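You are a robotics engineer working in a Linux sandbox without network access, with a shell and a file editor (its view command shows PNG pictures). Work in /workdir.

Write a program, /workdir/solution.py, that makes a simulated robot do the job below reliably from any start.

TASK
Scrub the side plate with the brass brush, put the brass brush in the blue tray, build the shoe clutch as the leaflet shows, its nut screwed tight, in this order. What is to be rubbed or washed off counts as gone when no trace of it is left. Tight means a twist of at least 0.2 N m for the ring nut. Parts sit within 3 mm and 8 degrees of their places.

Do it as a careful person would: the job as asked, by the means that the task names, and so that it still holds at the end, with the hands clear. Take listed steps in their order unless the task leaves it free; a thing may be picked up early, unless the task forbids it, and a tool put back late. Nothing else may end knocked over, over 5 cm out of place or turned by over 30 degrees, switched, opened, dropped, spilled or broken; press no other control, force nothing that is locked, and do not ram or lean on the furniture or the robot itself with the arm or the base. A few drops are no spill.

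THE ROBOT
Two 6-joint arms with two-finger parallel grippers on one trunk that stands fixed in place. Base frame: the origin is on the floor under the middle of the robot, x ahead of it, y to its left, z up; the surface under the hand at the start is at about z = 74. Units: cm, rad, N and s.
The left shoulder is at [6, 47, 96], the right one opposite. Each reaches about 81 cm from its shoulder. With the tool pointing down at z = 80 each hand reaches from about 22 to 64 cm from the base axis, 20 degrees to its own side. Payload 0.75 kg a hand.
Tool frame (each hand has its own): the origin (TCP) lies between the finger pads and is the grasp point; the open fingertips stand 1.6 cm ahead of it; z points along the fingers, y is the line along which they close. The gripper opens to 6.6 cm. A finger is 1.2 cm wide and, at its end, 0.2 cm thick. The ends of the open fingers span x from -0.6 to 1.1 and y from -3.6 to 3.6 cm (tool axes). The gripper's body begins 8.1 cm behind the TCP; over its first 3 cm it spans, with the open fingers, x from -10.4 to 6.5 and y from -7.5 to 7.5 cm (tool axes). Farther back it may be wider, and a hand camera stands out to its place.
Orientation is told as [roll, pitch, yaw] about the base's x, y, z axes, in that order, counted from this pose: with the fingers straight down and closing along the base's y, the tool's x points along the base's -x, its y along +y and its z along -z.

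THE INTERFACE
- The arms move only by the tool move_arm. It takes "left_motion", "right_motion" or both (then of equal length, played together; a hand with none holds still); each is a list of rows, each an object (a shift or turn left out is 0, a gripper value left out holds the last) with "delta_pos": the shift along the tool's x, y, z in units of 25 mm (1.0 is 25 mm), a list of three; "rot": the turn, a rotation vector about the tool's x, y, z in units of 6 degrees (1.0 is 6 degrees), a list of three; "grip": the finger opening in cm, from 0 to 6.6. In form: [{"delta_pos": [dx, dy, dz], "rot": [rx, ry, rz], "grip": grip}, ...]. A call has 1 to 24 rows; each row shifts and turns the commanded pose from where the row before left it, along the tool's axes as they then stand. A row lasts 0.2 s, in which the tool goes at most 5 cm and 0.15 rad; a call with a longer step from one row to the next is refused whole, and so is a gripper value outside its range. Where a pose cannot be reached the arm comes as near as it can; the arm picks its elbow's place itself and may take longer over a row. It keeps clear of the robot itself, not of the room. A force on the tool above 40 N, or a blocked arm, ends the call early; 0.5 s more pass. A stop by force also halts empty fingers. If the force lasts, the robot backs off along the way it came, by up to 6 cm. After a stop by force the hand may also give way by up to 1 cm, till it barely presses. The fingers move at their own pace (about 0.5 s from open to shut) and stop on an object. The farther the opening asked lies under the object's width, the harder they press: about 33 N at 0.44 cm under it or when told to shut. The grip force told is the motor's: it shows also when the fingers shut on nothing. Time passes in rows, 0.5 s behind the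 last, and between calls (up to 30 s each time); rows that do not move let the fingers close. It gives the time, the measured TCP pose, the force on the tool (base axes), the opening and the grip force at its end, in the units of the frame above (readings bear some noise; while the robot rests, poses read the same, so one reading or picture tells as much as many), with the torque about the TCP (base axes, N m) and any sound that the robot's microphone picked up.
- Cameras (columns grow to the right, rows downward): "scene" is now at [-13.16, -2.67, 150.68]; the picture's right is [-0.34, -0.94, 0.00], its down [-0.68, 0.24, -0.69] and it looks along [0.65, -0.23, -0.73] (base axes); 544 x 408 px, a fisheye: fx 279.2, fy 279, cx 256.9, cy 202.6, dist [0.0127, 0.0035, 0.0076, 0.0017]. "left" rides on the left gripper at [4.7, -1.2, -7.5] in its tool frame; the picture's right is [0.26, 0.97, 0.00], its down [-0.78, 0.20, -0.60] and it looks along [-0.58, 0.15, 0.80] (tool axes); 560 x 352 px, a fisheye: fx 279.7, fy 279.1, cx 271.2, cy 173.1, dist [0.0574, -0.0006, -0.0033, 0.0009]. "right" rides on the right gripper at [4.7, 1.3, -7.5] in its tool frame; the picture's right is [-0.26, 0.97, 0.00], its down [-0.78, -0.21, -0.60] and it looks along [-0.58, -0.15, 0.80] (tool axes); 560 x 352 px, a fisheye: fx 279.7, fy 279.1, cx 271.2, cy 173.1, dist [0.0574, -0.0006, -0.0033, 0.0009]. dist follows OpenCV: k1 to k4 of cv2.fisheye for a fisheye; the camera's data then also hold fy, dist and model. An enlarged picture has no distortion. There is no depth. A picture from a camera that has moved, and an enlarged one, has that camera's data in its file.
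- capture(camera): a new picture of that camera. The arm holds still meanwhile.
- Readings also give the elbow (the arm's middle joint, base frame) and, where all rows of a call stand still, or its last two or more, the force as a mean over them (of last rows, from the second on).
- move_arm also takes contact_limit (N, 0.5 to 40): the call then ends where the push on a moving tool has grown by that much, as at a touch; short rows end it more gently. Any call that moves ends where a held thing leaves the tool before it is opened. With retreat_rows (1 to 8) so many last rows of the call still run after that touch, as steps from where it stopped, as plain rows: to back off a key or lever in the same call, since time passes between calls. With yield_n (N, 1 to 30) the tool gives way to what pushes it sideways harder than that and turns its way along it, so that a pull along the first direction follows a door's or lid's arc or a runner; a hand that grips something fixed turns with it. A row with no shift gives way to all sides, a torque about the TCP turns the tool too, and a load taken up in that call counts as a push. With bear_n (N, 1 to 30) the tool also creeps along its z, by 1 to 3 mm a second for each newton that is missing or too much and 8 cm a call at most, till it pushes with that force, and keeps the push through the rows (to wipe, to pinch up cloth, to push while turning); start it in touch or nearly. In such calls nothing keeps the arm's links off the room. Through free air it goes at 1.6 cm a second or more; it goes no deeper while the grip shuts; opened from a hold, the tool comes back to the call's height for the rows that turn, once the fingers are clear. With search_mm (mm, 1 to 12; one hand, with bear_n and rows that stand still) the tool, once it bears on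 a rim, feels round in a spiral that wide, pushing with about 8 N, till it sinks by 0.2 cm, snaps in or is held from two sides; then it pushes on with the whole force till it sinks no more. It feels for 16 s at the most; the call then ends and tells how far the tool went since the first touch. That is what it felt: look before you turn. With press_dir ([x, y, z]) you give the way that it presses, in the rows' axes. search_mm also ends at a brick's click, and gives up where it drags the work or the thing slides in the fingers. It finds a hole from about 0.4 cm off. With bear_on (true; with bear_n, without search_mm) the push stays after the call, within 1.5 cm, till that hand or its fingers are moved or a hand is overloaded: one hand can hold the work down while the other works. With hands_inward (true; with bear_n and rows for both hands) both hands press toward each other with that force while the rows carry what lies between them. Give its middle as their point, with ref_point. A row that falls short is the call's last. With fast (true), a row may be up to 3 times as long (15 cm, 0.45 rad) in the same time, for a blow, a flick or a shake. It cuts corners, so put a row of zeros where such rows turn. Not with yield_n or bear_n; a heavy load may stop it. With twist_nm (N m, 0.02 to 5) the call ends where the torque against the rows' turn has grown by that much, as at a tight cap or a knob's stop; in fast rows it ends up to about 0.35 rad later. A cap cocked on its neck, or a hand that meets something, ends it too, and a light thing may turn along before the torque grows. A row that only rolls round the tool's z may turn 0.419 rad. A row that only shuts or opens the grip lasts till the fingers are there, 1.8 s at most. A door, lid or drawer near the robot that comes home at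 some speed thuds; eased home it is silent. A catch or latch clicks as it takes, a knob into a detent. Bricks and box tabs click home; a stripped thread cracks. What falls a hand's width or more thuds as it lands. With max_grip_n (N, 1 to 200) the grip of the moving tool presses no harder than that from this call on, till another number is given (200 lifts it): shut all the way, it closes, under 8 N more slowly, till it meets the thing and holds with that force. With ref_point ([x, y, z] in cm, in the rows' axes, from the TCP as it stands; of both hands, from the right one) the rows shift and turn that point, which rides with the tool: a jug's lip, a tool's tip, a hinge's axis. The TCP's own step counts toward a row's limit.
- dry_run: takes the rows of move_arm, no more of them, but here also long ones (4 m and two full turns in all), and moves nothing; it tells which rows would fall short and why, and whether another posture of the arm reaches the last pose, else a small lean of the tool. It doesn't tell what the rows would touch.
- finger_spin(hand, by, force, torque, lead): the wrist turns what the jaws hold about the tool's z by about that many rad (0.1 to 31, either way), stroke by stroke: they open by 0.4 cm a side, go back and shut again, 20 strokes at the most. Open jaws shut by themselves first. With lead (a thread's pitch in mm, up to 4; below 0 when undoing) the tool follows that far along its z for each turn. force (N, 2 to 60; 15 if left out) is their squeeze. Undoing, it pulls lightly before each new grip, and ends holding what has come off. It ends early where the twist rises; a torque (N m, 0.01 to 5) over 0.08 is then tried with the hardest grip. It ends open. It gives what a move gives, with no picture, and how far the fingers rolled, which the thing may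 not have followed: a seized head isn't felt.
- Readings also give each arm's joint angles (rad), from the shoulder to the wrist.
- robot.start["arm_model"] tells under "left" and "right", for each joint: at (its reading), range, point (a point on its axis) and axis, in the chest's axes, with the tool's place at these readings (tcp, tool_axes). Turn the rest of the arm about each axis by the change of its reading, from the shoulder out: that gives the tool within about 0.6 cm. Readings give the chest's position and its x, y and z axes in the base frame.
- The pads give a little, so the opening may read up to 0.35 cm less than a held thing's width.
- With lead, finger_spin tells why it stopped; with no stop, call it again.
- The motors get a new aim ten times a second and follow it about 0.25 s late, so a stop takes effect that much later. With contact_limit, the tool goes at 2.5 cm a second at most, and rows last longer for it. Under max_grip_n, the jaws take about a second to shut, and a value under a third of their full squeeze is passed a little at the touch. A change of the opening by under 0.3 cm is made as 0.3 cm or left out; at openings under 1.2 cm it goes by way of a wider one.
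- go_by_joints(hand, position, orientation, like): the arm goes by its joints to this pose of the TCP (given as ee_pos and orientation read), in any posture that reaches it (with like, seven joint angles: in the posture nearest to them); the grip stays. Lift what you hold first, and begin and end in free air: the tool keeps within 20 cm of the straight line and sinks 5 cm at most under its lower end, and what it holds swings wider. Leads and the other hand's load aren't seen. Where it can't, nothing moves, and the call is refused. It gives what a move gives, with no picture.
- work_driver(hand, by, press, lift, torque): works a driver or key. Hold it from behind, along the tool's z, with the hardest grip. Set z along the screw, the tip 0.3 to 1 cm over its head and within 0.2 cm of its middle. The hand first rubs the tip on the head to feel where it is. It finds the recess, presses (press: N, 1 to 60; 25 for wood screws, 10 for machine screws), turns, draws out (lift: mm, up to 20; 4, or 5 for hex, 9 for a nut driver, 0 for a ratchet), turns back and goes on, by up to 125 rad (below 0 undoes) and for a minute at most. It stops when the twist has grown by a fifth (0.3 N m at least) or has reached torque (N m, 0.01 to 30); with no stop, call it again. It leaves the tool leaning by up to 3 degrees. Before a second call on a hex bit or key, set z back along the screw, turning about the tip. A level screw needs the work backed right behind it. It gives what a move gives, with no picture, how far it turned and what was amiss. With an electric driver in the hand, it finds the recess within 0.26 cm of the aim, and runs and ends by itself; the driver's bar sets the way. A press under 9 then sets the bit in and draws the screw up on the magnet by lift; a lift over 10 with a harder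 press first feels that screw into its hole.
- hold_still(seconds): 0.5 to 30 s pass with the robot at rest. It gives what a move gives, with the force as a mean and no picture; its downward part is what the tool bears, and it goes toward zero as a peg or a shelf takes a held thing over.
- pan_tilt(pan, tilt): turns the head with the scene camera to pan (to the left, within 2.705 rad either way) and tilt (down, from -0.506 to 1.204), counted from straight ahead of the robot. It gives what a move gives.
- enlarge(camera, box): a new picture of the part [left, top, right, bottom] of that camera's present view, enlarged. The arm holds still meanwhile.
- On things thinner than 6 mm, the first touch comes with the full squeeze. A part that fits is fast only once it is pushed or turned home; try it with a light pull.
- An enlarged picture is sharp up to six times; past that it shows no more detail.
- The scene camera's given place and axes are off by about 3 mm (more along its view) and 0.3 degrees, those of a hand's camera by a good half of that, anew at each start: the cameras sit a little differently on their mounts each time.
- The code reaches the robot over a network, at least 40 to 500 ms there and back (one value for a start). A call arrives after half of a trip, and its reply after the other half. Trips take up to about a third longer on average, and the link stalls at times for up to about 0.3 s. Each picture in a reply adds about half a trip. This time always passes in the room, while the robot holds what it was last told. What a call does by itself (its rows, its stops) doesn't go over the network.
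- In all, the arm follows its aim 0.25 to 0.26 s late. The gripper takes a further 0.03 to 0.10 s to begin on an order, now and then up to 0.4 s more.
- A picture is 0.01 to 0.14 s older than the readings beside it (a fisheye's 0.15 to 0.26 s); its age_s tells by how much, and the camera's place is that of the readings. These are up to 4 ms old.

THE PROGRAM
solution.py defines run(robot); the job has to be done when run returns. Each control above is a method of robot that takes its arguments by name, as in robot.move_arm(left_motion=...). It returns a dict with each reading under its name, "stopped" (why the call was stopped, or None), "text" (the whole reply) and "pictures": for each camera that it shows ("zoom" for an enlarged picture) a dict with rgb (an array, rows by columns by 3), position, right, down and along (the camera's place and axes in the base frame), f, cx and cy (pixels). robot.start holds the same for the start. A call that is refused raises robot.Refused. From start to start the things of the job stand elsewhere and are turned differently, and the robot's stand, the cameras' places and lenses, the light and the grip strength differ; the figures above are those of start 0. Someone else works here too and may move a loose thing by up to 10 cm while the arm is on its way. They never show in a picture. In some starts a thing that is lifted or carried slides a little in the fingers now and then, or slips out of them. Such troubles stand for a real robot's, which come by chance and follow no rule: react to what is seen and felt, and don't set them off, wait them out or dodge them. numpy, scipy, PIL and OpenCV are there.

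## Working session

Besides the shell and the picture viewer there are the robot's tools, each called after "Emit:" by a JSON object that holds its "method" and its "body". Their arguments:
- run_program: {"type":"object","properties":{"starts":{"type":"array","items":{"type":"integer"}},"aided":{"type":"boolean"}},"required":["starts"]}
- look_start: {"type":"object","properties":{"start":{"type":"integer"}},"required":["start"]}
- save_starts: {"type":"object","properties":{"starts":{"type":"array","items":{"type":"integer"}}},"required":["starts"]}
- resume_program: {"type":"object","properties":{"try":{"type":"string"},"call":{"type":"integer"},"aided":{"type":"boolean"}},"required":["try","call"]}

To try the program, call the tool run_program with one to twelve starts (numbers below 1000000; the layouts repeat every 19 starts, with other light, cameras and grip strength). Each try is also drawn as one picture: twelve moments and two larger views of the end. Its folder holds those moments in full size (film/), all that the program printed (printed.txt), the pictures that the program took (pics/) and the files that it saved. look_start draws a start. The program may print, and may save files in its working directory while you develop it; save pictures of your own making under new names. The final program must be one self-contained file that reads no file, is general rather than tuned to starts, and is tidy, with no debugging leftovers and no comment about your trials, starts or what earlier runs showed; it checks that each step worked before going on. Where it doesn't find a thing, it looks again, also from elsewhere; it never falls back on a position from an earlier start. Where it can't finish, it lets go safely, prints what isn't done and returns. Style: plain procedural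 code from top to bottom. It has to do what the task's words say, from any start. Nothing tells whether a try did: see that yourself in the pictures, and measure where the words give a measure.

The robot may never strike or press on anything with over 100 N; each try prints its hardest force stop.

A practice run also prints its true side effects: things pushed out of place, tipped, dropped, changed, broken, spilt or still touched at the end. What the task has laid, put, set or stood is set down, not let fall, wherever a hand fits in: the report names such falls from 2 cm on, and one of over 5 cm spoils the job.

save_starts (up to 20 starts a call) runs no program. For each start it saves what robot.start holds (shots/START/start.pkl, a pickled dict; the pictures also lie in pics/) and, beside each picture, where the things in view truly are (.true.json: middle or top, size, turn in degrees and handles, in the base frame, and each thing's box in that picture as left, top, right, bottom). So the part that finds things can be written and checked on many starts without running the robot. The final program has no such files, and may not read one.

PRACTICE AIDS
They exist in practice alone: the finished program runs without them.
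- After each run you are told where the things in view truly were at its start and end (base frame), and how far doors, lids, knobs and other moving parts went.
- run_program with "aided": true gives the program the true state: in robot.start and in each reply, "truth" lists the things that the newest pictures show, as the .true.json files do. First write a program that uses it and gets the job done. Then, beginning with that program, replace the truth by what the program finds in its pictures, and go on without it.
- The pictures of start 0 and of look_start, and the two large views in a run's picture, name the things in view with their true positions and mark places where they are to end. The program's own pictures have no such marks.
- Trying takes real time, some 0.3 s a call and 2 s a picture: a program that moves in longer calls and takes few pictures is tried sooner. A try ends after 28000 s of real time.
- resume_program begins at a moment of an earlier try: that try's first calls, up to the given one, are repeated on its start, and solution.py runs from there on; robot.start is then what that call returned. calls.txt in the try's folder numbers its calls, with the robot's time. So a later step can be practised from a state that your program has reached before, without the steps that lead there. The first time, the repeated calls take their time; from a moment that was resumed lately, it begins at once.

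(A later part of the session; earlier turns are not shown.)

```bash
cd /workdir && ls && wc -l src/* && cat src/a_base.py src/b_shapes.py src/c_vision.py
```

```text
build.py
dev.py
explore1.py
explore2.py
explore3.py
explore4.py
g
g_brush.py
g_finger.py
g_holder.py
g_rest.py
geo.py
lib0.py
mont.py
pics
runs
shots
solution.py
src
start0
t.py
t_plan.py
t_survey.py
v
   96 src/a_base.py
  152 src/b_shapes.py
  169 src/c_vision.py
  192 src/d_arm.py
  221 src/e_survey.py
  216 src/f_plan.py
 1046 total
"""Scrub the side plate, put the brush in its tray and build the shoe clutch.

Parts are found by fitting the edges of their shapes to enlarged pictures. The hand cameras also
tell where the soft arms truly are, so every grasp and every fit is steered by sight.
Lengths are in cm; poses are 4 x 4 matrices in the base frame unless their name says otherwise.
"""
import itertools

import cv2
import numpy as np
from scipy.spatial.transform import Rotation

TABLE_Z = 74.0
BOARD_Z = TABLE_Z + 1.2
HANDS = ("left", "right")
UP = np.array([0.0, 0.0, 1.0])
TOOL_DOWN = np.diag([-1.0, 1.0, -1.0])
rad = np.radians
norm = np.linalg.norm


class Failed(Exception):
    """A step did not work; the message tells what was seen or felt."""


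# ---------------------------------------------------------------- geometry

def turn(vector):
    return cv2.Rodrigues(np.asarray(vector, float))[0]


def turn_vector(matrix):
    return Rotation.from_matrix(matrix[:3, :3]).as_rotvec()


def rot_x(angle):
    return turn([angle, 0, 0])


def rot_y(angle):
    return turn([0, angle, 0])


def rot_z(angle):
    return turn([0, 0, angle])


def frame(position=(0, 0, 0), axes=np.eye(3)):
    pose = np.eye(4)
    pose[:3, :3], pose[:3, 3] = axes, position
    return pose


def inverse(pose):
    return frame(-pose[:3, :3].T @ pose[:3, 3], pose[:3, :3].T)


def apply(pose, points):
    return np.asarray(points, float) @ pose[:3, :3].T + pose[:3, 3]


def shifted(pose, shift):
    return frame(pose[:3, 3] + shift, pose[:3, :3])


def turned_about(pose, point, vector):
    rotation = turn(vector)
    return frame(point + rotation @ (pose[:3, 3] - point), rotation @ pose[:3, :3])


def yaw_of(pose):
    return np.arctan2(pose[1, 0], pose[0, 0])


def lean_of(pose):
    return np.arccos(np.clip(pose[2, 2], -1, 1))


def wrap(angle, period=2 * np.pi):
    return (angle + period / 2) % period - period / 2


def unit(vector):
    return vector / max(norm(vector), 1e-9)


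def polar(radius, degrees, z=0.0):
    return np.array([radius * np.cos(rad(degrees)), radius * np.sin(rad(degrees)), z])


def turn_between(a, b):
    """The shortest rotation vector that takes the unit vector a to b."""
    axis = np.cross(a, b)
    return unit(axis) * np.arctan2(norm(axis), a @ b)


# ---------------------------------------------------------------- the shapes of the things
# An edge is a table of points with their tangents. A solid is an upright ring sector
# (x, y, inner radius, outer radius, first angle, last angle, bottom, top) or a box (low, high).

def arc(centre, radius, first=0, last=360, step=0.2):
    count = max(10, int(radius * rad(last - first) / step))
    a = rad(first + (last - first) * (np.arange(count) + 0.5) / count)
    ring = np.c_[np.cos(a), np.sin(a), 0 * a]
    return np.c_[np.asarray(centre) + radius * ring, np.cross(UP, ring)]


def line(start, end, step=0.2):
    start, end = np.asarray(start, float), np.asarray(end, float)
    count = max(2, int(norm(end - start) / step))
    along = (np.arange(count)[:, None] + 0.5) / count
    return np.c_[start + along * (end - start), np.tile(unit(end - start), (count, 1))]


def rectangle(x0, x1, y0, y1, z, step=0.4):
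    corners = [(x0, y0, z), (x1, y0, z), (x1, y1, z), (x0, y1, z)]
    return np.vstack([line(corners[i - 1], corners[i], step) for i in range(4)])


def rod(centre, radius, bottom, top):
    return (centre[0], centre[1], 0.0, radius, -180, 180, bottom, top)


def shape(name, edges, middle, radius, rings=(), boxes=(), rods=(), period=None):
    """rods are solids whose outlines count as edges; period is the turn that looks the same."""
    rings, skin = list(rings) + list(rods), [np.zeros((0, 6))]
    for x, y, inner, outer, first, last, bottom, top in rings:
        skin += [arc((x, y, z), r, first, last, 0.8) for r in (inner, outer) if r for z in (bottom, top)]
    skin = [np.vstack(skin)[:, :3]] + [list(itertools.product(*zip(*box))) for box in boxes]
    return dict(name=name, edges=np.vstack(edges), middle=np.array(middle, float), radius=radius, rings=rings,
                boxes=list(boxes), rods=list(rods), period=period, skin=np.vstack(skin))


PIN_CIRCLE, PIN_TOP, DISC_TOP, SHAFT_TOP = 3.5, 5.6, 3.3, 9.8
SHOE_HEIGHT, NUT_HEIGHT, DRUM_HEIGHT = 1.5, 1.2, 4.8
O = np.zeros(3)


def holder_shape():
    edges = [rectangle(-6.94, 6.94, -6.94, 6.94, 1.34, 0.7), arc(DISC_TOP * UP, 4.89, step=0.3),
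             arc(3.0 * UP, 4.89, step=0.6), arc(3.4 * UP, 1.29), arc(8.04 * UP, 0.84),
             arc(SHAFT_TOP * UP, 0.5)]
    rods = [rod(O, 0.843, 3.4, 8.0), rod(O, 0.585, 8.2, 9.7)]
    for place in (0, 120, 240):
        for angle, radius, top, tip, bevel in ((0, 0.393, PIN_TOP, 0.267, 0.2), (72, 0.288, 4.6, 0.192, 0.15)):
            foot = polar(PIN_CIRCLE, place + angle)
            edges += [arc(foot + top * UP, tip), arc(foot + DISC_TOP * UP, radius)]
            rods.append(rod(foot, radius, DISC_TOP, top - bevel))
    return shape("holder", edges, (0, 0, 4), 8.0, [rod(O, 4.89, 3.0, DISC_TOP), rod(O, 1.8, 1.4, 3.0)],
                 [((-6.94, -6.94, 0), (6.94, 6.94, 1.34))], rods)


def shoe_shape():
    top, inner, outer = SHOE_HEIGHT, 2.443, 4.602
    edges = [arc(1.4 * UP, 4.895, 8, 88), arc(0.1 * UP, 4.895, 8, 88, 0.4), arc(O, outer, -15, 8, 0.4)]
    for z in (0, top):
        edges += [arc(z * UP, inner, -15, 90, 0.15), arc(polar(PIN_CIRCLE, 0, z), 0.424, step=0.13),
                  arc(polar(PIN_CIRCLE, 72, z), 0.345, step=0.13)]
        edges += [line(polar(inner, a, z), polar(outer, a, z), 0.15) for a in (-15.08, 90)]
    edges += [arc(top * UP, outer, -15, 90)]
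    edges += [line(polar(r, a), polar(r, a, top), 0.15) for r in (inner, outer) for a in (-15.08, 90)]
    return shape("shoe", edges, polar(3.3, 38, top / 2), 3.8,
                 [(0, 0, inner, outer, -15.08, 90, 0, top), (0, 0, 4.5, 4.895, 8, 88, 0.1, 1.4)])


def plate_shape():
    edges = [arc(0.2 * UP, 4.8, step=0.25), arc(O, 4.8, step=0.5), arc(0.2 * UP, 1.87, step=0.15), arc(O, 1.87, step=0.3)]
    edges += [arc(polar(PIN_CIRCLE, a, 0.2), 0.43, step=0.1) for a in (0, 120, 240)]
    return shape("plate", edges, (0, 0, 0.1), 5.0, [(0, 0, 1.87, 4.8, -180, 180, 0, 0.2)], period=rad(120))


def drum_shape():
    edges = [arc(2.69 * UP, 5.4, step=0.3), arc(O, 5.4, step=0.3), arc(DRUM_HEIGHT * UP, 0.864, step=0.1)]
    return shape("drum", edges, (0, 0, 2.8), 6.0, rods=[rod(O, 5.4, 0, 2.69), rod(O, 2.0, 2.69, DRUM_HEIGHT)], period=0)


def nut_shape():
    edges = [arc(z * UP, r, step=0.1) for z in (0, NUT_HEIGHT) for r in (1.405, 0.631)]
    return shape("nut", edges, (0, 0, NUT_HEIGHT / 2), 1.9, rods=[rod(O, 1.405, 0, NUT_HEIGHT)], period=0)


def brush_shape():
    outline = [(-8.5, 0.31), (-7, 0.68), (-4, 0.8), (-0.5, 0.6), (1.5, 0.49), (4.2, 0.62), (8.5, 0.66)]
    edges, boxes = [], [((-7.35, -0.73, 2.0), (-0.6, 0.73, 3.13)), ((4.6, -0.5, 0), (8.1, 0.5, 1.33))]
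    for (x0, w0), (x1, w1) in zip(outline, outline[1:]):
        boxes.append(((x0, -min(w0, w1), 1.33), (x1, min(w0, w1), 2.03)))
        for side, z in itertools.product((-1, 1), (1.33,) if -8 < x0 < -1 else (1.33, 2.03)):
            edges.append(line((x0, side * w0, z), (x1, side * w1, z), 0.3))
    for x, width, bottom, top in ((-8.5, 0.31, 1.33, 2.03), (8.5, 0.66, 1.33, 2.03), (-7.42, 0.72, 2.2, 2.95), (-0.56, 0.72, 2.2, 2.95)):
        edges += [line((x, side * width, bottom), (x, side * width, top), 0.12) for side in (-1, 1)]
        edges += [line((x, -width, z), (x, width, z), 0.12) for z in ((bottom, top) if top < 2.5 else (3.13,))]
    edges += [line((-7.1, y, 3.13), (-0.9, y, 3.13), 0.3) for y in (-0.73, 0.73)]
    return shape("brush", edges, (0, 0, 1.9), 9.0, boxes=boxes)


def tray_shape():
    edges = [rectangle(-10.2, 10.2, -3.35, 3.35, z) for z in (0.1, 1.75)] + [rectangle(-9.95, 9.95, -3.1, 3.1, 0.45)]
    boxes = [((-10.2, -3.35, 0), (10.2, 3.35, 0.4))]
    boxes += [((x, -3.35, 0), (x + 0.25, 3.35, 1.75)) for x in (-10.2, 9.95)]
    boxes += [((-10.2, y, 0), (10.2, y + 0.25, 1.75)) for y in (-3.35, 3.1)]
    return shape("tray", edges, (0, 0, 0.9), 11.0, boxes=boxes, period=np.pi)


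def board_shape():
    """The board with its brush rest and the plate's posts, on the table."""
    posts = [rod(PLATE_STAND + polar(PIN_CIRCLE, a), 0.7, 0, PLATE_STAND[2]) for a in (-90, 30, 150)]
    boxes = [((-16, -26, -1.2), (16, 26, 0)), ((-22.5, -70, -9), (60, 70, -1.2)), ((-12.2, 2.5, 0), (-8.8, 4.5, 1.33))]
    return shape("board", [rectangle(-16, 16, -26, 26, 0, 1.0)], O, 99.0, posts, boxes)


def surroundings_shape():
    """Where the leaflet stands behind the board and the basket to its left."""
    return shape("surroundings", [line(O, UP)], O, 99.0, boxes=[((19.5, -70, -2), (60, 70, 27)), ((0, 27.5, -2), (60, 70, 13))])


def finger_shape(opening):
    """The outlines of the finger ends as the hand camera sees them, in the tool's frame."""
    edges = []
    for side in (-1, 1):
        ends = [(-0.205, 0.02, 1.66), (0.757, 0.02, 1.66), (-1.5, 0.37, -2), (0.757, 0.29, 1.66), (1.51, 1.82, -2)]
        a, b, c, d, e = (np.array(ends) + [0, opening / 2, 0]) * [1, side, 1]
        edges += [line(a, b, 0.06)[1:-1], line(a, c, 0.15)[1:], line(d, e, 0.15)[1:]]
    return shape("fingers", edges, UP, 5.0)


PLATE_STAND = np.array([-9.8, 14.6, 1.4])
HOLDER, SHOE, PLATE, DRUM, NUT = holder_shape(), shoe_shape(), plate_shape(), drum_shape(), nut_shape()
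BRUSH, TRAY, BOARD, SURROUNDINGS = brush_shape(), tray_shape(), board_shape(), surroundings_shape()


def clearance(thing, points):
    """The distance of points (in the thing's own frame) from its surface; below zero inside."""
    x, y, z = points[..., 0], points[..., 1], points[..., 2]
    nearest = np.full(x.shape, np.inf)
    for cx, cy, inner, outer, first, last, bottom, top in thing["rings"]:
        r = np.hypot(x - cx, y - cy)
        gap = np.maximum(r - outer, np.maximum(bottom - z, z - top))
        if inner:
            gap = np.maximum(gap, inner - r)
        if last - first < 360:
            beyond = np.abs(wrap(np.arctan2(y - cy, x - cx) - rad(first + last) / 2)) - rad(last - first) / 2
            gap = np.maximum(gap, r * np.sin(np.minimum(beyond, np.pi / 2)))
        nearest = np.minimum(nearest, gap)
    for low, high in thing["boxes"]:
        nearest = np.minimum(nearest, np.maximum(low - points, points - high).max(-1))
    return nearest


# ---------------------------------------------------------------- fitting shapes to pictures

def camera_pose(picture):
    axes = np.c_[picture["right"], picture["down"], picture["along"]]
    return frame(picture["position"], Rotation.from_matrix(axes).as_matrix())


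def seen_from(picture, pose):
    """The same picture with its camera put at another pose."""
    return dict(picture, position=pose[:3, 3], right=pose[:3, 0], down=pose[:3, 1], along=pose[:3, 2])


def project(picture, points):
    d = np.asarray(points, float) - picture["position"]
    x, y, z = d @ picture["right"], d @ picture["down"], d @ picture["along"]
    if picture.get("model") == "fisheye":
        r = np.maximum(np.hypot(x, y), 1e-9)
        t = np.arctan2(r, z)
        scale = t * np.polyval(np.r_[picture["dist"][::-1], 1], t * t) / r
    else:
        scale = 1 / np.maximum(z, 0.5)
    return np.stack([picture["cx"] + picture["f"] * x * scale,
                     picture["cy"] + picture.get("fy", picture["f"]) * y * scale], -1)


def on_plane(picture, pixels, z):
    """The points at height z that pixels of an enlarged picture show."""
    across = (np.asarray(pixels) - [picture["cx"], picture["cy"]]) / picture["f"]
    rays = across @ np.array([picture["right"], picture["down"]]) + picture["along"]
    return picture["position"] + rays * (z - picture["position"][2]) / rays[..., 2:]


def sample(image, pixels):
    pixels = pixels.astype(np.float32)
    return cv2.remap(image, pixels[..., 0], pixels[..., 1], cv2.INTER_LINEAR, borderMode=cv2.BORDER_REPLICATE)


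def smooth(picture, sigma=1.0):
    key = ("smooth", sigma)
    if key not in picture:
        picture[key] = cv2.GaussianBlur(16 * np.sqrt(picture["rgb"].astype(np.float32) + 4), (0, 0), sigma)
    return picture[key]


def edge_maps(picture, blur):
    """For eight directions, how clearly an edge runs near each pixel (0 to 1)."""
    key = ("edges", blur)
    if key not in picture:
        image = smooth(picture, 1.2)
        gx, gy = cv2.Sobel(image, -1, 1, 0) / 8, cv2.Sobel(image, -1, 0, 1) / 8
        xx, xy, yy = (gx * gx).sum(2), (gx * gy).sum(2), (gy * gy).sum(2)
        maps = []
        for a in np.arange(8, dtype=np.float32) * np.float32(np.pi / 8):
            c, s = np.cos(a), np.sin(a)
            across = np.maximum(c * c * xx + 2 * c * s * xy + s * s * yy, 0)
            g = np.maximum(np.sqrt(across) - 1.5 * np.sqrt(np.maximum(xx + yy - across, 0)) - 0.4, 0)
            maps.append(cv2.GaussianBlur(g / (g + 2.5), (0, 0), blur))
        picture[key] = np.array(maps)
    return picture[key]


RAY_STEPS = np.r_[0.06, 0.11, 0.18, np.arange(0.28, 2, 0.15), np.arange(2.1, 11, 0.3)]


def in_sight(picture, points, things):
    """Which points the camera sees, past the things (shape, pose) and the picture's own mask."""
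    pixels = project(picture, points)
    height, width = picture["rgb"].shape[:2]
    seen = (pixels > 3).all(1) & (pixels < [width - 4, height - 4]).all(1)
    if "mask" in picture:
        seen[seen] = picture["mask"][pixels[seen, 1].astype(int), pixels[seen, 0].astype(int)] == 0
    for thing, pose in things:
        own, eye = apply(inverse(pose), points[seen]), apply(inverse(pose), picture["position"])
        rays = (eye - own) / norm(eye - own, axis=1)[:, None]
        path = (own[:, None] + RAY_STEPS[:, None] * rays[:, None]).astype(np.float32)
        seen[seen] = clearance(thing, path).min(1) > -0.015
    return seen


def visible_edges(picture, thing, pose, others=()):
    eye = apply(inverse(pose), picture["position"])
    edges = [thing["edges"]]
    for x, y, _, radius, _, _, bottom, top in thing["rods"]:
        facing = np.degrees(np.arctan2(eye[1] - y, eye[0] - x))
        spread = np.degrees(np.arccos(min(1, radius / np.hypot(eye[0] - x, eye[1] - y))))
        for foot in (polar(radius, facing + side * spread) + [x, y, 0] for side in (-1, 1)):
            edges.append(line(foot + bottom * UP, foot + top * UP))
    edges = np.vstack(edges)
    return edges[in_sight(picture, apply(pose, edges[:, :3]), [(thing, pose), *others])]


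def edge_pixels(picture, edges, pose):
    """Where edge points fall in the picture, and the directions across them."""
    pixels = project(picture, apply(pose, edges[:, :3]))
    along = project(picture, apply(pose, edges[:, :3] + 0.01 * edges[:, 3:])) - pixels
    return pixels, along[:, ::-1] * [-1, 1] / np.maximum(norm(along, axis=1), 1e-9)[:, None]


def best_shift(picture, thing, pose, edges, reach, stride):
    """Slide a pose across the view by up to reach pixels to where its edges match best."""
    maps = edge_maps(picture, max(1.0, 0.8 * stride))
    pixels, across = edge_pixels(picture, edges, pose)
    bins = np.round(np.arctan2(across[:, 1], across[:, 0]) * 8 / np.pi).astype(int) % 8
    steps = np.arange(-(reach // stride), reach // stride + 1).astype(int) * stride
    u = np.clip(np.round(pixels[:, :1]).astype(int) + steps, 0, maps.shape[2] - 1)
    v = np.clip(np.round(pixels[:, 1:]).astype(int) + steps, 0, maps.shape[1] - 1)
    votes = maps[bins[:, None, None], v[:, :, None], u[:, None, :]].mean(0)
    row, column = np.unravel_index(votes.argmax(), votes.shape)
    depth = (apply(pose, thing["middle"]) - picture["position"]) @ picture["along"]
    shift = (steps[column] * picture["right"] + steps[row] * picture["down"]) * depth / picture["f"]
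    return votes.max(), shifted(pose, shift)


def nearest_edges(picture, pixels, across, reach):
    """For each point, how far across its edge the picture's edge lies, and how clear that is."""
    offsets = np.arange(-reach - 1, reach + 1.01, 0.5)
    path = pixels[:, None] + offsets[:, None] * across[:, None]
    along = across[:, None, ::-1] * [-1, 1]
    profile = sum(sample(smooth(picture), path + k * along) for k in (-2, 0, 2)) / 3
    slope = norm(profile[:, 2:] - profile[:, :-2], axis=2)
    before, here, after, offsets = slope[:, :-2], slope[:, 1:-1], slope[:, 2:], offsets[2:-2]
    merit = here / (here + 5) * ((here >= after) & (here > before)) * np.exp(-(offsets / reach) ** 2)
    at = (np.arange(len(pixels)), merit.argmax(1))
    bend = np.minimum(before[at] - 2 * here[at] + after[at], -1e-6)
    offset = offsets[at[1]] + 0.25 * np.clip((before[at] - after[at]) / bend, -1, 1)
    return offset, here[at] ** 2 / (here[at] ** 2 + 9) * (merit[at] > 0)


def refine(picture, thing, pose, others=(), reaches=(8, 6, 4, 3, 2, 2), slack=(1.0, 0.1), edges=None):
    """Pull a pose onto the picture's edges; slack is how far (cm, rad) it is expected to be off.

    Gives the pose and the share of the visible edge points that lie on an edge of the picture."""
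    prior, stiffness = pose, np.repeat(1 / np.array(slack, float), 6 // len(slack)) ** 2
    for step, reach in enumerate(reaches):
        if edges is None or step == len(reaches) // 2:
            edges = visible_edges(picture, thing, pose, others)
        if len(edges) < 20:
            return prior, 0.0
        pixels, across = edge_pixels(picture, edges, pose)
        offset, clear = nearest_edges(picture, pixels, across, reach)
        points, middle = apply(pose, edges[:, :3]), apply(pose, thing["middle"])
        pull = np.stack([((project(picture, points + 0.001 * axis) - pixels) * across).sum(1) / 0.001
                         for axis in np.eye(3)], 1)
        jacobian = np.c_[pull, np.cross(points - middle, pull)]
        drift = np.r_[middle - apply(prior, thing["middle"]), turn_vector(pose @ inverse(prior))]
        change = np.zeros(6)
        for width in reach * np.array([0.7, 0.4, 0.3, 0.25, 0.25]):
            weight = 0.3 * clear / (1 + ((offset - jacobian @ change) / width) ** 2) ** 2
            change = np.linalg.solve(jacobian.T @ (weight[:, None] * jacobian) + np.diag(stiffness),
                                     jacobian.T @ (weight * offset) - stiffness * drift)
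        pose = shifted(turned_about(pose, middle, change[3:]), change[:3])
    return pose, float(np.mean(clear * np.exp(-((offset - jacobian @ change) / 1.2) ** 2)))


def fit(picture, thing, guesses, reach, others=(), slack=(1.0, 0.1), keep=3):
    """The best fit of a shape near any of the guessed poses, up to reach cm across the view."""
    scale = picture["f"] / norm(apply(guesses[0], thing["middle"]) - picture["position"])
    stride = int(np.clip(reach * scale / 12, 2, 5))
    rough = []
    for guess in guesses:
        edges = visible_edges(picture, dict(thing, edges=thing["edges"][::2]), guess, others)
        if len(edges) >= 20:
            rough.append(best_shift(picture, thing, guess, edges, reach * scale, stride))
    rough.sort(key=lambda found: -found[0])
    fine = [refine(picture, thing, pose, others, (3 * stride, 2 * stride, 6, 4, 3, 2, 2), slack)
            for _, pose in rough[:keep]]
    return max(fine, key=lambda found: found[1], default=(guesses[0], 0.0))
```

```bash
cd /workdir && cat src/d_arm.py src/e_survey.py
```

```text
# ---------------------------------------------------------------- the arms
# An arm has three poses: the one sent, the one read, and the true one. Friction keeps each joint's
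# reading within a band around what was sent; the hand camera tells how the true pose lies from it.

SHOULDERS = {"left": np.array([6.0, 47.0, 96.0]), "right": np.array([6.0, -47.0, 96.0])}
UPPER_ARM, FOREARM, WRIST_TO_TCP = 30.594, 30.0, 20.0
JOINT_LOW = np.array([-2.5, -1.0, 0.25, -2.3, 0.25, -3.02])
JOINT_HIGH = np.array([2.5, 1.41, 2.7, 2.3, 2.17, 3.02])
BAND_LOW = np.array([-3, -8, -15, -8, -3, -2]) / 1000
BAND_HIGH = np.array([6, 29, 12, 5, 15, 12]) / 1000
OPEN = 6.6
arms = {}
world = {}  # name -> (shape, pose) of everything on the bench or in a hand
built = {}  # name -> pose in the holder's frame, for the parts that are fitted


def joints_for(hand, poses):
    """The six joint angles for a pose or a stack of poses; the elbow is straight beyond reach."""
    wrist = poses[..., :3, 3] - WRIST_TO_TCP * poses[..., :3, 2] - SHOULDERS[hand]
    x, y, z = np.moveaxis(wrist, -1, 0)
    waist = np.arctan2(y, x)
    elbow = np.arccos(np.clip((x * x + y * y + z * z - UPPER_ARM ** 2 - FOREARM ** 2) / (2 * UPPER_ARM * FOREARM), -1, 1))
    shoulder = np.arctan2(np.hypot(x, y), z) - np.arctan2(FOREARM * np.sin(elbow), UPPER_ARM + FOREARM * np.cos(elbow))
    slope = shoulder + elbow
    along = np.stack([np.sin(slope) * np.cos(waist), np.sin(slope) * np.sin(waist), np.cos(slope)], -1)
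    side = np.stack([-np.sin(waist), np.cos(waist), 0 * waist], -1)
    m = np.stack([np.cross(side, along), side, along], -2) @ poses[..., :3, :3]
    return np.stack([waist, shoulder, elbow, np.arctan2(m[..., 1, 2], m[..., 0, 2]),
                     np.arccos(np.clip(m[..., 2, 2], -1, 1)), np.arctan2(m[..., 2, 1], -m[..., 2, 0])], -1)


def pose_for(hand, joints):
    waist, shoulder, elbow, roll, pitch, spin = joints
    upper = rot_z(waist) @ rot_y(shoulder)
    lower = upper @ rot_y(elbow)
    axes = lower @ rot_z(roll) @ rot_y(pitch) @ rot_z(spin)
    return frame(SHOULDERS[hand] + UPPER_ARM * upper[:, 2] + FOREARM * lower[:, 2] + WRIST_TO_TCP * axes[:, 2], axes)


def as_read(hand, poses):
    """What the arm reads when its tool truly is at these poses."""
    read = np.array(poses)
    read[..., :3, :3] = arms[hand]["twist"].T @ read[..., :3, :3]
    read[..., :3, 3] -= arms[hand]["offset"]
    return read


def as_true(hand, read):
    return frame(read[:3, 3] + arms[hand]["offset"], arms[hand]["twist"] @ read[:3, :3])


def tool_pose(hand):
    return as_true(hand, arms[hand]["read"])


def carry_along(hand):
    name = arms[hand]["holds"]
    if name:
        world[name] = (world[name][0], tool_pose(hand) @ arms[hand]["in_hand"])


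def correct_hand(hand, true_pose):
    read = arms[hand]["read"]
    twist = Rotation.from_matrix(true_pose[:3, :3] @ read[:3, :3].T).as_matrix()
    arms[hand].update(offset=true_pose[:3, 3] - read[:3, 3], twist=twist)
    carry_along(hand)


def joint_room(hand, poses):
    """How far (rad) the tightest joint is from its limit at these true poses; below zero beyond it."""
    joints = joints_for(hand, as_read(hand, poses))
    return (np.minimum(joints - JOINT_LOW, JOINT_HIGH - joints) * [1, 2.5, 1, 1, 1, 1]).min(-1)


def take_readings(reply):
    for hand, arm in arms.items():
        axes = Rotation.from_euler("xyz", reply[hand + "_orientation"]).as_matrix() @ TOOL_DOWN
        arm.update(read=frame(reply[hand + "_ee_pos"], axes), width=reply[hand + "_grip_width"])
        carry_along(hand)
    return reply


def wake_arms(robot):
    for hand in HANDS:
        arms[hand] = dict(twist=np.eye(3), offset=np.zeros(3), low=BAND_LOW.copy(), high=BAND_HIGH.copy(), holds=None)
    take_readings(robot.start)
    for hand, arm in arms.items():
        picture = robot.start["pictures"].get(hand) or robot.capture(camera=hand)["pictures"][hand]
        arm.update(sent=arm["read"], lens=picture, mount=inverse(arm["read"]) @ camera_pose(picture), calibrated=False)


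def between(start, end, share):
    step = turn_vector(inverse(start) @ end)
    return frame(start[:3, 3] + share * (end[:3, 3] - start[:3, 3]), start[:3, :3] @ turn(share * step))


def rows_between(start, end, stride=4.5, swing=0.14):
    step = inverse(start) @ end
    return int(max(1, np.ceil(norm(step[:3, 3]) / stride), np.ceil(norm(turn_vector(step)) / swing)))


def send(robot, hand, waypoints, **options):
    """Play waypoints (pose, opening or None) as rows. Gives whether all of them were played."""
    arm, rows = arms[hand], []
    last = arm["sent"]
    for pose, opening in waypoints:
        count, start = rows_between(last, pose, 4.9, 0.148), last
        for k in range(1, count + 1):
            here = between(start, pose, k / count)
            step, last = inverse(last) @ here, here
            row = dict(delta_pos=(step[:3, 3] / 2.5).tolist(), rot=(turn_vector(step) / rad(6)).tolist())
            rows.append((row if opening is None else dict(row, grip=float(np.clip(opening, 0, OPEN))), here))
    for part in np.array_split(np.arange(len(rows)), -(-len(rows) // 24)):
        reply = take_readings(robot.move_arm(**{hand + "_motion": [rows[k][0] for k in part]}, **options))
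        if reply["stopped"] or "out of reach" in reply["text"]:
            arm["sent"] = arm["read"]
            return False
        arm["sent"] = rows[part[-1]][1]
    return True


def follow(robot, hand, path, opening=None, **options):
    """Lead the tool through true poses, sending each joint ahead by its friction."""
    arm = arms[hand]
    before = joints_for(hand, arm["read"])
    lag, last, way, waypoints = before - joints_for(hand, arm["sent"]), before, np.zeros(6), []
    for joints in joints_for(hand, as_read(hand, np.array(path))):
        moves = np.abs(joints - last) > 0.0004
        way = np.where(moves, np.sign(joints - last), way)
        new_lag = np.where(way > 0, arm["low"], np.where(way < 0, arm["high"], lag))
        if not waypoints and np.abs(new_lag - lag).max() > 0.008:
            waypoints.append((pose_for(hand, last - new_lag), opening))
        lag, last = new_lag, np.where(moves, joints, last)
        waypoints.append((pose_for(hand, last - lag), opening))
    return send(robot, hand, waypoints, **options) and (way, before)


def move(robot, hand, path, opening=None):
    """Follow a path through free air and learn from where the joints come to rest."""
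    arm = arms[hand]
    played = follow(robot, hand, path, opening)
    if not played:
        raise Failed(f"the {hand} arm was stopped on its way")
    way = played[0]
    lag = joints_for(hand, arm["read"]) - joints_for(hand, arm["sent"])
    width = BAND_HIGH - BAND_LOW
    low, high = np.where(way > 0, lag, arm["low"]), np.where(way < 0, lag, arm["high"])
    arm["low"] = np.where(way < 0, np.clip(low, high - 1.2 * width, high - 0.5 * width), low)
    arm["high"] = np.where(way > 0, np.clip(high, low + 0.5 * width, low + 1.2 * width), high)


def straight(start, end, stride=1.5):
    """Poses along a straight line, slowing toward its end."""
    count = rows_between(start, end, stride, 0.08)
    return [between(start, end, 1 - (1 - k / count) ** 1.3) for k in range(1, count + 1)]


def by_joints(hand, start, end):
    """Poses along the even turning of all joints, easing out at the end."""
    first, last = joints_for(hand, as_read(hand, np.array([start, end])))
    shares = np.linspace(0, 1, 40)
    poses = [pose_for(hand, first + share * (last - first)) for share in shares]
    steps = [inverse(a) @ b for a, b in zip(poses, poses[1:])]
    rows = np.r_[0, np.cumsum([max(norm(s[:3, 3]) / 4.2, norm(turn_vector(s)) / 0.135, 1e-4) for s in steps])]
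    marks = np.linspace(0, rows[-1], int(rows[-1]) + 2)
    marks = np.r_[marks[1:-1], 0.25 * marks[-2] + 0.75 * marks[-1], marks[-1]]
    return [as_true(hand, pose_for(hand, first + share * (last - first))) for share in np.interp(marks, rows, shares)]


def zoom(robot, camera, lens, point, radius):
    """An enlarged picture of what lies within radius of a point; lens is the camera's whole view."""
    height, width = lens["rgb"].shape[:2]
    half = np.clip(radius * lens["f"] / norm(point - lens["position"]), 45, height / 2)
    u, v = np.clip(project(lens, point), half, [width - half, height - half])
    box = [int(u - half), int(v - half), int(u + half), int(v + half)]
    return seen_from(robot.enlarge(camera=camera, box=box)["pictures"]["zoom"], camera_pose(lens))


def tool_axes(heading, pitch, flipped=False):
    """Fingers down, then swung out along heading by pitch; the camera faces back unless flipped."""
    return rot_z(heading) @ rot_y(-pitch) @ TOOL_DOWN @ rot_z(np.pi * flipped)


def bearing(hand, point):
    return np.arctan2(point[1] - SHOULDERS[hand][1], point[0] - SHOULDERS[hand][0])


def park_pose(hand):
    point = np.array([28.0, 44.0 if hand == "left" else -44.0, 98.0])
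    return frame(point, tool_axes(bearing(hand, point), 0))


# ---------------------------------------------------------------- the head camera's survey of the bench

head = {}
SHOES = ("shoe 1", "shoe 2", "shoe 3")
LOOSE = ("brush", *SHOES, "plate", "drum", "nut")
UPRIGHT, OVERTURNED = np.eye(3), rot_x(np.pi)
WAYS_TO_LIE = {
    "shoe": [UPRIGHT, OVERTURNED, rot_x(np.pi / 2) @ rot_z(rad(52)), rot_x(-np.pi / 2) @ rot_z(rad(52))],
    "nut": [UPRIGHT, rot_x(np.pi / 2)],
    "drum": [UPRIGHT, OVERTURNED],
    "plate": [UPRIGHT],
    "brush": [UPRIGHT, rot_x(np.pi / 2), rot_x(-np.pi / 2), OVERTURNED],
}


def pose_of(name):
    return world[name][1]


def middle_of(name):
    return apply(pose_of(name), world[name][0]["middle"])


def things_near(point, radius, but=()):
    return [(thing, pose) for name, (thing, pose) in world.items()
            if name not in but and norm(apply(pose, thing["middle"]) - point) < radius + thing["radius"]]


def gap_to(things, points):
    gaps = [clearance(thing, apply(inverse(pose), points)) for thing, pose in things]
    return np.min(gaps, 0) if gaps else np.full(points.shape[:-1], np.inf)


def posed_at(thing, point, axes):
    return frame(point - axes @ thing["middle"], axes)


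def brought_to_rest(thing, pose, direction, supports):
    """Slide a pose along a direction, from well before it, till it touches one of the supports."""
    slides = np.arange(-5, 5, 0.05)
    gaps = gap_to(supports, apply(pose, thing["skin"]) + slides[:, None, None] * direction).min(1)
    return shifted(pose, slides[np.argmax(gaps < 0.02)] * direction) if gaps[0] > 0.02 > gaps.min() else pose


def tints(picture):
    """How much redder and how much bluer than green each pixel is."""
    logs = np.log(cv2.GaussianBlur(picture["rgb"].astype(np.float32), (0, 0), 0.7) + 6)
    return logs[..., 0] - logs[..., 1], logs[..., 2] - logs[..., 1]


def patches(picture, mask, z, least):
    """The patches of a mask that cover at least so many cm2 at height z, largest first: (area, points)."""
    count, labels = cv2.connectedComponents(cv2.morphologyEx(mask.astype(np.uint8), cv2.MORPH_OPEN, np.ones((3, 3))))
    found = []
    for label in range(1, count):
        pixels = np.argwhere(labels == label)[:, ::-1]
        corners = on_plane(picture, pixels.mean(0) + [[0, 0], [1, 0], [0, 1]], z)
        area = len(pixels) * norm(np.cross(corners[1] - corners[0], corners[2] - corners[0]))
        if area >= least:
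            found.append((area, on_plane(picture, pixels, z)))
    return sorted(found, key=lambda patch: -patch[0])


def outline_of(points):
    """The middle of the least rectangle around points, and the direction of its long side."""
    (x, y), (length, width), degrees = cv2.minAreaRect(points[:, :2].astype(np.float32))
    return np.array([x, y, points[0, 2]]), rad(degrees + 90 * (width > length))


def colour_masks(picture):
    red, blue = tints(picture)
    wood = (np.abs(red - 0.18) < 0.12) & (np.abs(blue + 0.28) < 0.11)
    if wood.sum() > 1000:
        red, blue = red - np.median(red[wood]) + 0.18, blue - np.median(blue[wood]) - 0.28
    return dict(wood=wood, red=(red > 0.5) & (blue > -0.25), blue=(red < -0.35) & (blue > 0.45),
                orange=(red > 0.45) & (blue < -0.25), grey=(red > -0.07) & (red < 0.12) & (np.abs(blue - 0.07) < 0.115),
                rusty=(red > -0.07) & (red < 0.25) & (np.abs(blue + 0.02) < 0.15))


def head_zoom(robot, point, radius):
    """An enlarged picture from the head camera; one of this survey serves again if it shows the place."""
    for picture in head["zooms"]:
        pixel, margin = project(picture, point), radius * picture["f"] / norm(point - picture["position"])
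        if (pixel > margin).all() and (pixel < np.array(picture["rgb"].shape[1::-1]) - margin).all():
            return picture
    head["zooms"].append(zoom(robot, "scene", head["lens"], point, radius))
    return head["zooms"][-1]


def fit_standing(picture, thing, point, yaws, z, others=()):
    guesses = [frame([point[0], point[1], z], rot_z(yaw)) for yaw in yaws]
    pose, quality = fit(picture, thing, guesses, 2.5, others, (1, 1, 1, 0.01, 0.01, 0.15))
    middle = on_plane(picture, project(picture, apply(pose, thing["middle"])), z + thing["middle"][2])
    return posed_at(thing, middle, rot_z(yaw_of(pose))), quality


def lying_poses(thing, point):
    """Groups of poses in which a loose thing may lie at a point, the likeliest first."""
    tips = [turn(polar(rad(24), azimuth)) for azimuth in range(0, 360, 60)]
    ways = WAYS_TO_LIE[thing["name"]]
    for some_ways, some_tips in itertools.product((ways[:1], ways[1:]), ([UPRIGHT], tips)):
        yield [posed_at(thing, point, tip @ rot_z(rad(yaw)) @ way) for way in some_ways for tip in some_tips
               for yaw in range(0, 360, 360 if thing["period"] == 0 and abs(way[2, 2]) > 0.5 else 15)]


def brush_poses(picture, points):
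    """Poses that put the ends of the brush on the ends of its patch."""
    centre, yaw = outline_of(points)
    reach = (points - centre) @ polar(1, np.degrees(yaw))
    ends = project(picture, [points[reach < reach.min() + 0.6].mean(0), points[reach > reach.max() - 0.6].mean(0)])
    poses = []
    for rise, (tail, tip) in itertools.product(np.arange(-3.2, 3.3, 0.8), (ends, ends[::-1])):
        tail, tip = on_plane(picture, tail, centre[2] - rise), on_plane(picture, tip, centre[2] + rise)
        axes = rot_z(np.arctan2(*(tip - tail)[1::-1])) @ rot_y(-np.arcsin(unit(tip - tail)[2]))
        poses += [(abs(norm(tip - tail) - 16.6) + 0.1 * abs(rise), frame((tail + tip) / 2 - 1.7 * (axes @ way)[:, 2], axes @ way))
                  for way in WAYS_TO_LIE["brush"]]
    return [[pose for _, pose in sorted(poses, key=lambda found: found[0])[:40]]]


def fit_lying(picture, thing, groups, reach, keep):
    """Fit a loose thing from groups of guesses till one fits well, and let it rest on what is under it."""
    best, near = (None, 0.0), []
    for guesses in groups:
        if guesses and best[1] < 0.72:
            near = things_near(apply(guesses[0], thing["middle"]), thing["radius"] + 3, but=["surroundings", "board"])
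            best = max(best, fit(picture, thing, guesses, reach, near, (1.0, 0.3), keep), key=lambda found: found[1])
    if best[0] is None:
        return best
    sight = unit(apply(best[0], thing["middle"]) - picture["position"])
    pose = brought_to_rest(thing, best[0], sight, near + [world["board"]])
    return refine(picture, thing, pose, near, (4, 3, 2, 2), (0.15, 0.3))


def paint_out(mask, picture, thing, pose):
    hull = cv2.convexHull(np.round(project(picture, apply(pose, thing["skin"]))).astype(np.int32))
    painted = cv2.fillConvexPoly(np.zeros(mask.shape, np.uint8), hull, 1)
    return mask & (cv2.dilate(painted, np.ones((5, 5))) == 0)


def find_fixtures(robot, overview, masks):
    """Find the board, the holder and the tray. Gives the mask of the bench in the overview."""
    if "board" not in world:
        x, y, _ = on_plane(overview, np.argwhere(masks["wood"])[:, ::-1], BOARD_Z).T
        covered = np.histogram2d(x, y, (np.arange(0, 90), np.arange(-60, 60)))[0] > 4
        cover = cv2.boxFilter(covered.astype(np.float32), -1, (52, 32), borderType=cv2.BORDER_CONSTANT)
        point = np.argwhere(cover > cover.max() - 0.003).mean(0) + [0, -60]
        pose, quality = fit_standing(overview, BOARD, point, [0], BOARD_Z)
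        if quality < 0.4:
            raise Failed("the board is not clear to see")
        world.update(board=(BOARD, pose), surroundings=(SURROUNDINGS, pose))
    pixels = np.dstack(np.meshgrid(*map(np.arange, overview["rgb"].shape[1::-1])))
    x, y, _ = np.moveaxis(apply(inverse(pose_of("board")), on_plane(overview, pixels, BOARD_Z + 1)), -1, 0)
    bench = (x > -25) & (x < 19.5) & (y > -48) & (y < 40) & ((y < 27.5) | (x < -4))
    for name, thing, colour in (("holder", HOLDER, "red"), ("tray", TRAY, "blue")):
        found = patches(overview, masks[colour] & bench, BOARD_Z + 1.3, 12)
        if not found:
            raise Failed(f"the {name} is not in sight")
        point, yaw = outline_of(np.vstack([points for _, points in found if norm(points.mean(0) - found[0][1].mean(0)) < 14]))
        yaws = [yaw] if thing is TRAY else yaw + np.pi / 2 * np.arange(4)
        if name in world and thing is HOLDER:
            yaws = [min(yaws, key=lambda a: abs(wrap(a - yaw_of(pose_of(name)))))]
        picture = head_zoom(robot, point + 2 * UP, 11)
        pose, quality = fit_standing(picture, thing, point, yaws, BOARD_Z, [world[part] for part in built])
        if quality < 0.3:
            raise Failed(f"the {name} is not clear to see")
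        world[name] = (thing, pose)
    for name, seat in built.items():
        world[name] = (world[name][0], pose_of("holder") @ seat)
    return bench


def find_by_patches(robot, overview, mask, names, thing, area):
    """Look for things of one shape, each covering about that area, in the patches of a mask."""
    for thing_there, pose in things_near(O, np.inf, but=["board", "surroundings"]):
        mask = paint_out(mask, overview, thing_there, pose)
    names = [name for name in names if name not in world]
    found = patches(overview, mask, BOARD_Z + thing["middle"][2] - 0.2, 0.3 * area)
    back = pose_of("board")[0, 3] + 17.5
    seeds, fits = [], []
    for size, points in sorted(found, key=lambda patch: abs(np.log(patch[0] / area)))[:6]:
        count, criteria = int(np.clip(round(size / area), 1, 5)), (cv2.TERM_CRITERIA_MAX_ITER, 10, 0)
        seeds += list(cv2.kmeans(points.astype(np.float32), count, None, criteria, 2, cv2.KMEANS_PP_CENTERS)[2])
    for seed in sorted(np.array(seeds, float), key=lambda seed: seed[0] > back):
        if sum(quality > 0.72 for _, quality in fits) < len(names):
            picture = head_zoom(robot, seed, thing["radius"] + 2)
            pose, quality = fit_lying(picture, thing, lying_poses(thing, seed), 2.0, 5)
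            if quality > 0.55:
                same = [k for k, (other, _) in enumerate(fits) if norm(apply(pose - other, thing["middle"])) < 1.5]
                best = max([(pose, quality)] + [fits.pop(k) for k in same[::-1]], key=lambda found: found[1])
                fits.append(best)
    for name, (pose, _) in zip(names, sorted(fits, key=lambda found: -found[1])):
        world[name] = (thing, pose)


def survey(robot):
    """See where everything is that is not held or built in. The arms must be parked."""
    for name in LOOSE:
        if name not in built and name not in [arm["holds"] for arm in arms.values()]:
            world.pop(name, None)
    head["zooms"] = []
    overview = zoom(robot, "scene", head["lens"], np.array([44.0, 0.0, BOARD_Z]), 42)
    masks = colour_masks(overview)
    bench = find_fixtures(robot, overview, masks)
    if "plate" not in world:
        stand = apply(pose_of("board"), PLATE_STAND)
        pose, quality = fit_standing(head_zoom(robot, stand, 7), PLATE, stand, rad(np.arange(0, 120, 15)), stand[2])
        if quality > 0.45:
            world["plate"] = (PLATE, pose)
    orange = patches(overview, masks["orange"] & bench, BOARD_Z + 1.6, 2)
    if "brush" not in world and orange:
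        points = np.vstack([points for _, points in orange if norm(points.mean(0) - orange[0][1].mean(0)) < 14])
        picture = head_zoom(robot, outline_of(points)[0], 11)
        pose, quality = fit_lying(picture, BRUSH, brush_poses(overview, points), 0.6, 16)
        if quality > 0.4:
            world["brush"] = (BRUSH, pose)
    find_by_patches(robot, overview, masks["grey"] & bench, ["drum"], DRUM, 105)
    find_by_patches(robot, overview, masks["grey"] & bench, SHOES, SHOE, 16)
    find_by_patches(robot, overview, masks["grey"] & bench, ["nut"], NUT, 7)
    find_by_patches(robot, overview, masks["rusty"] & bench, ["plate"], PLATE, 60)
```

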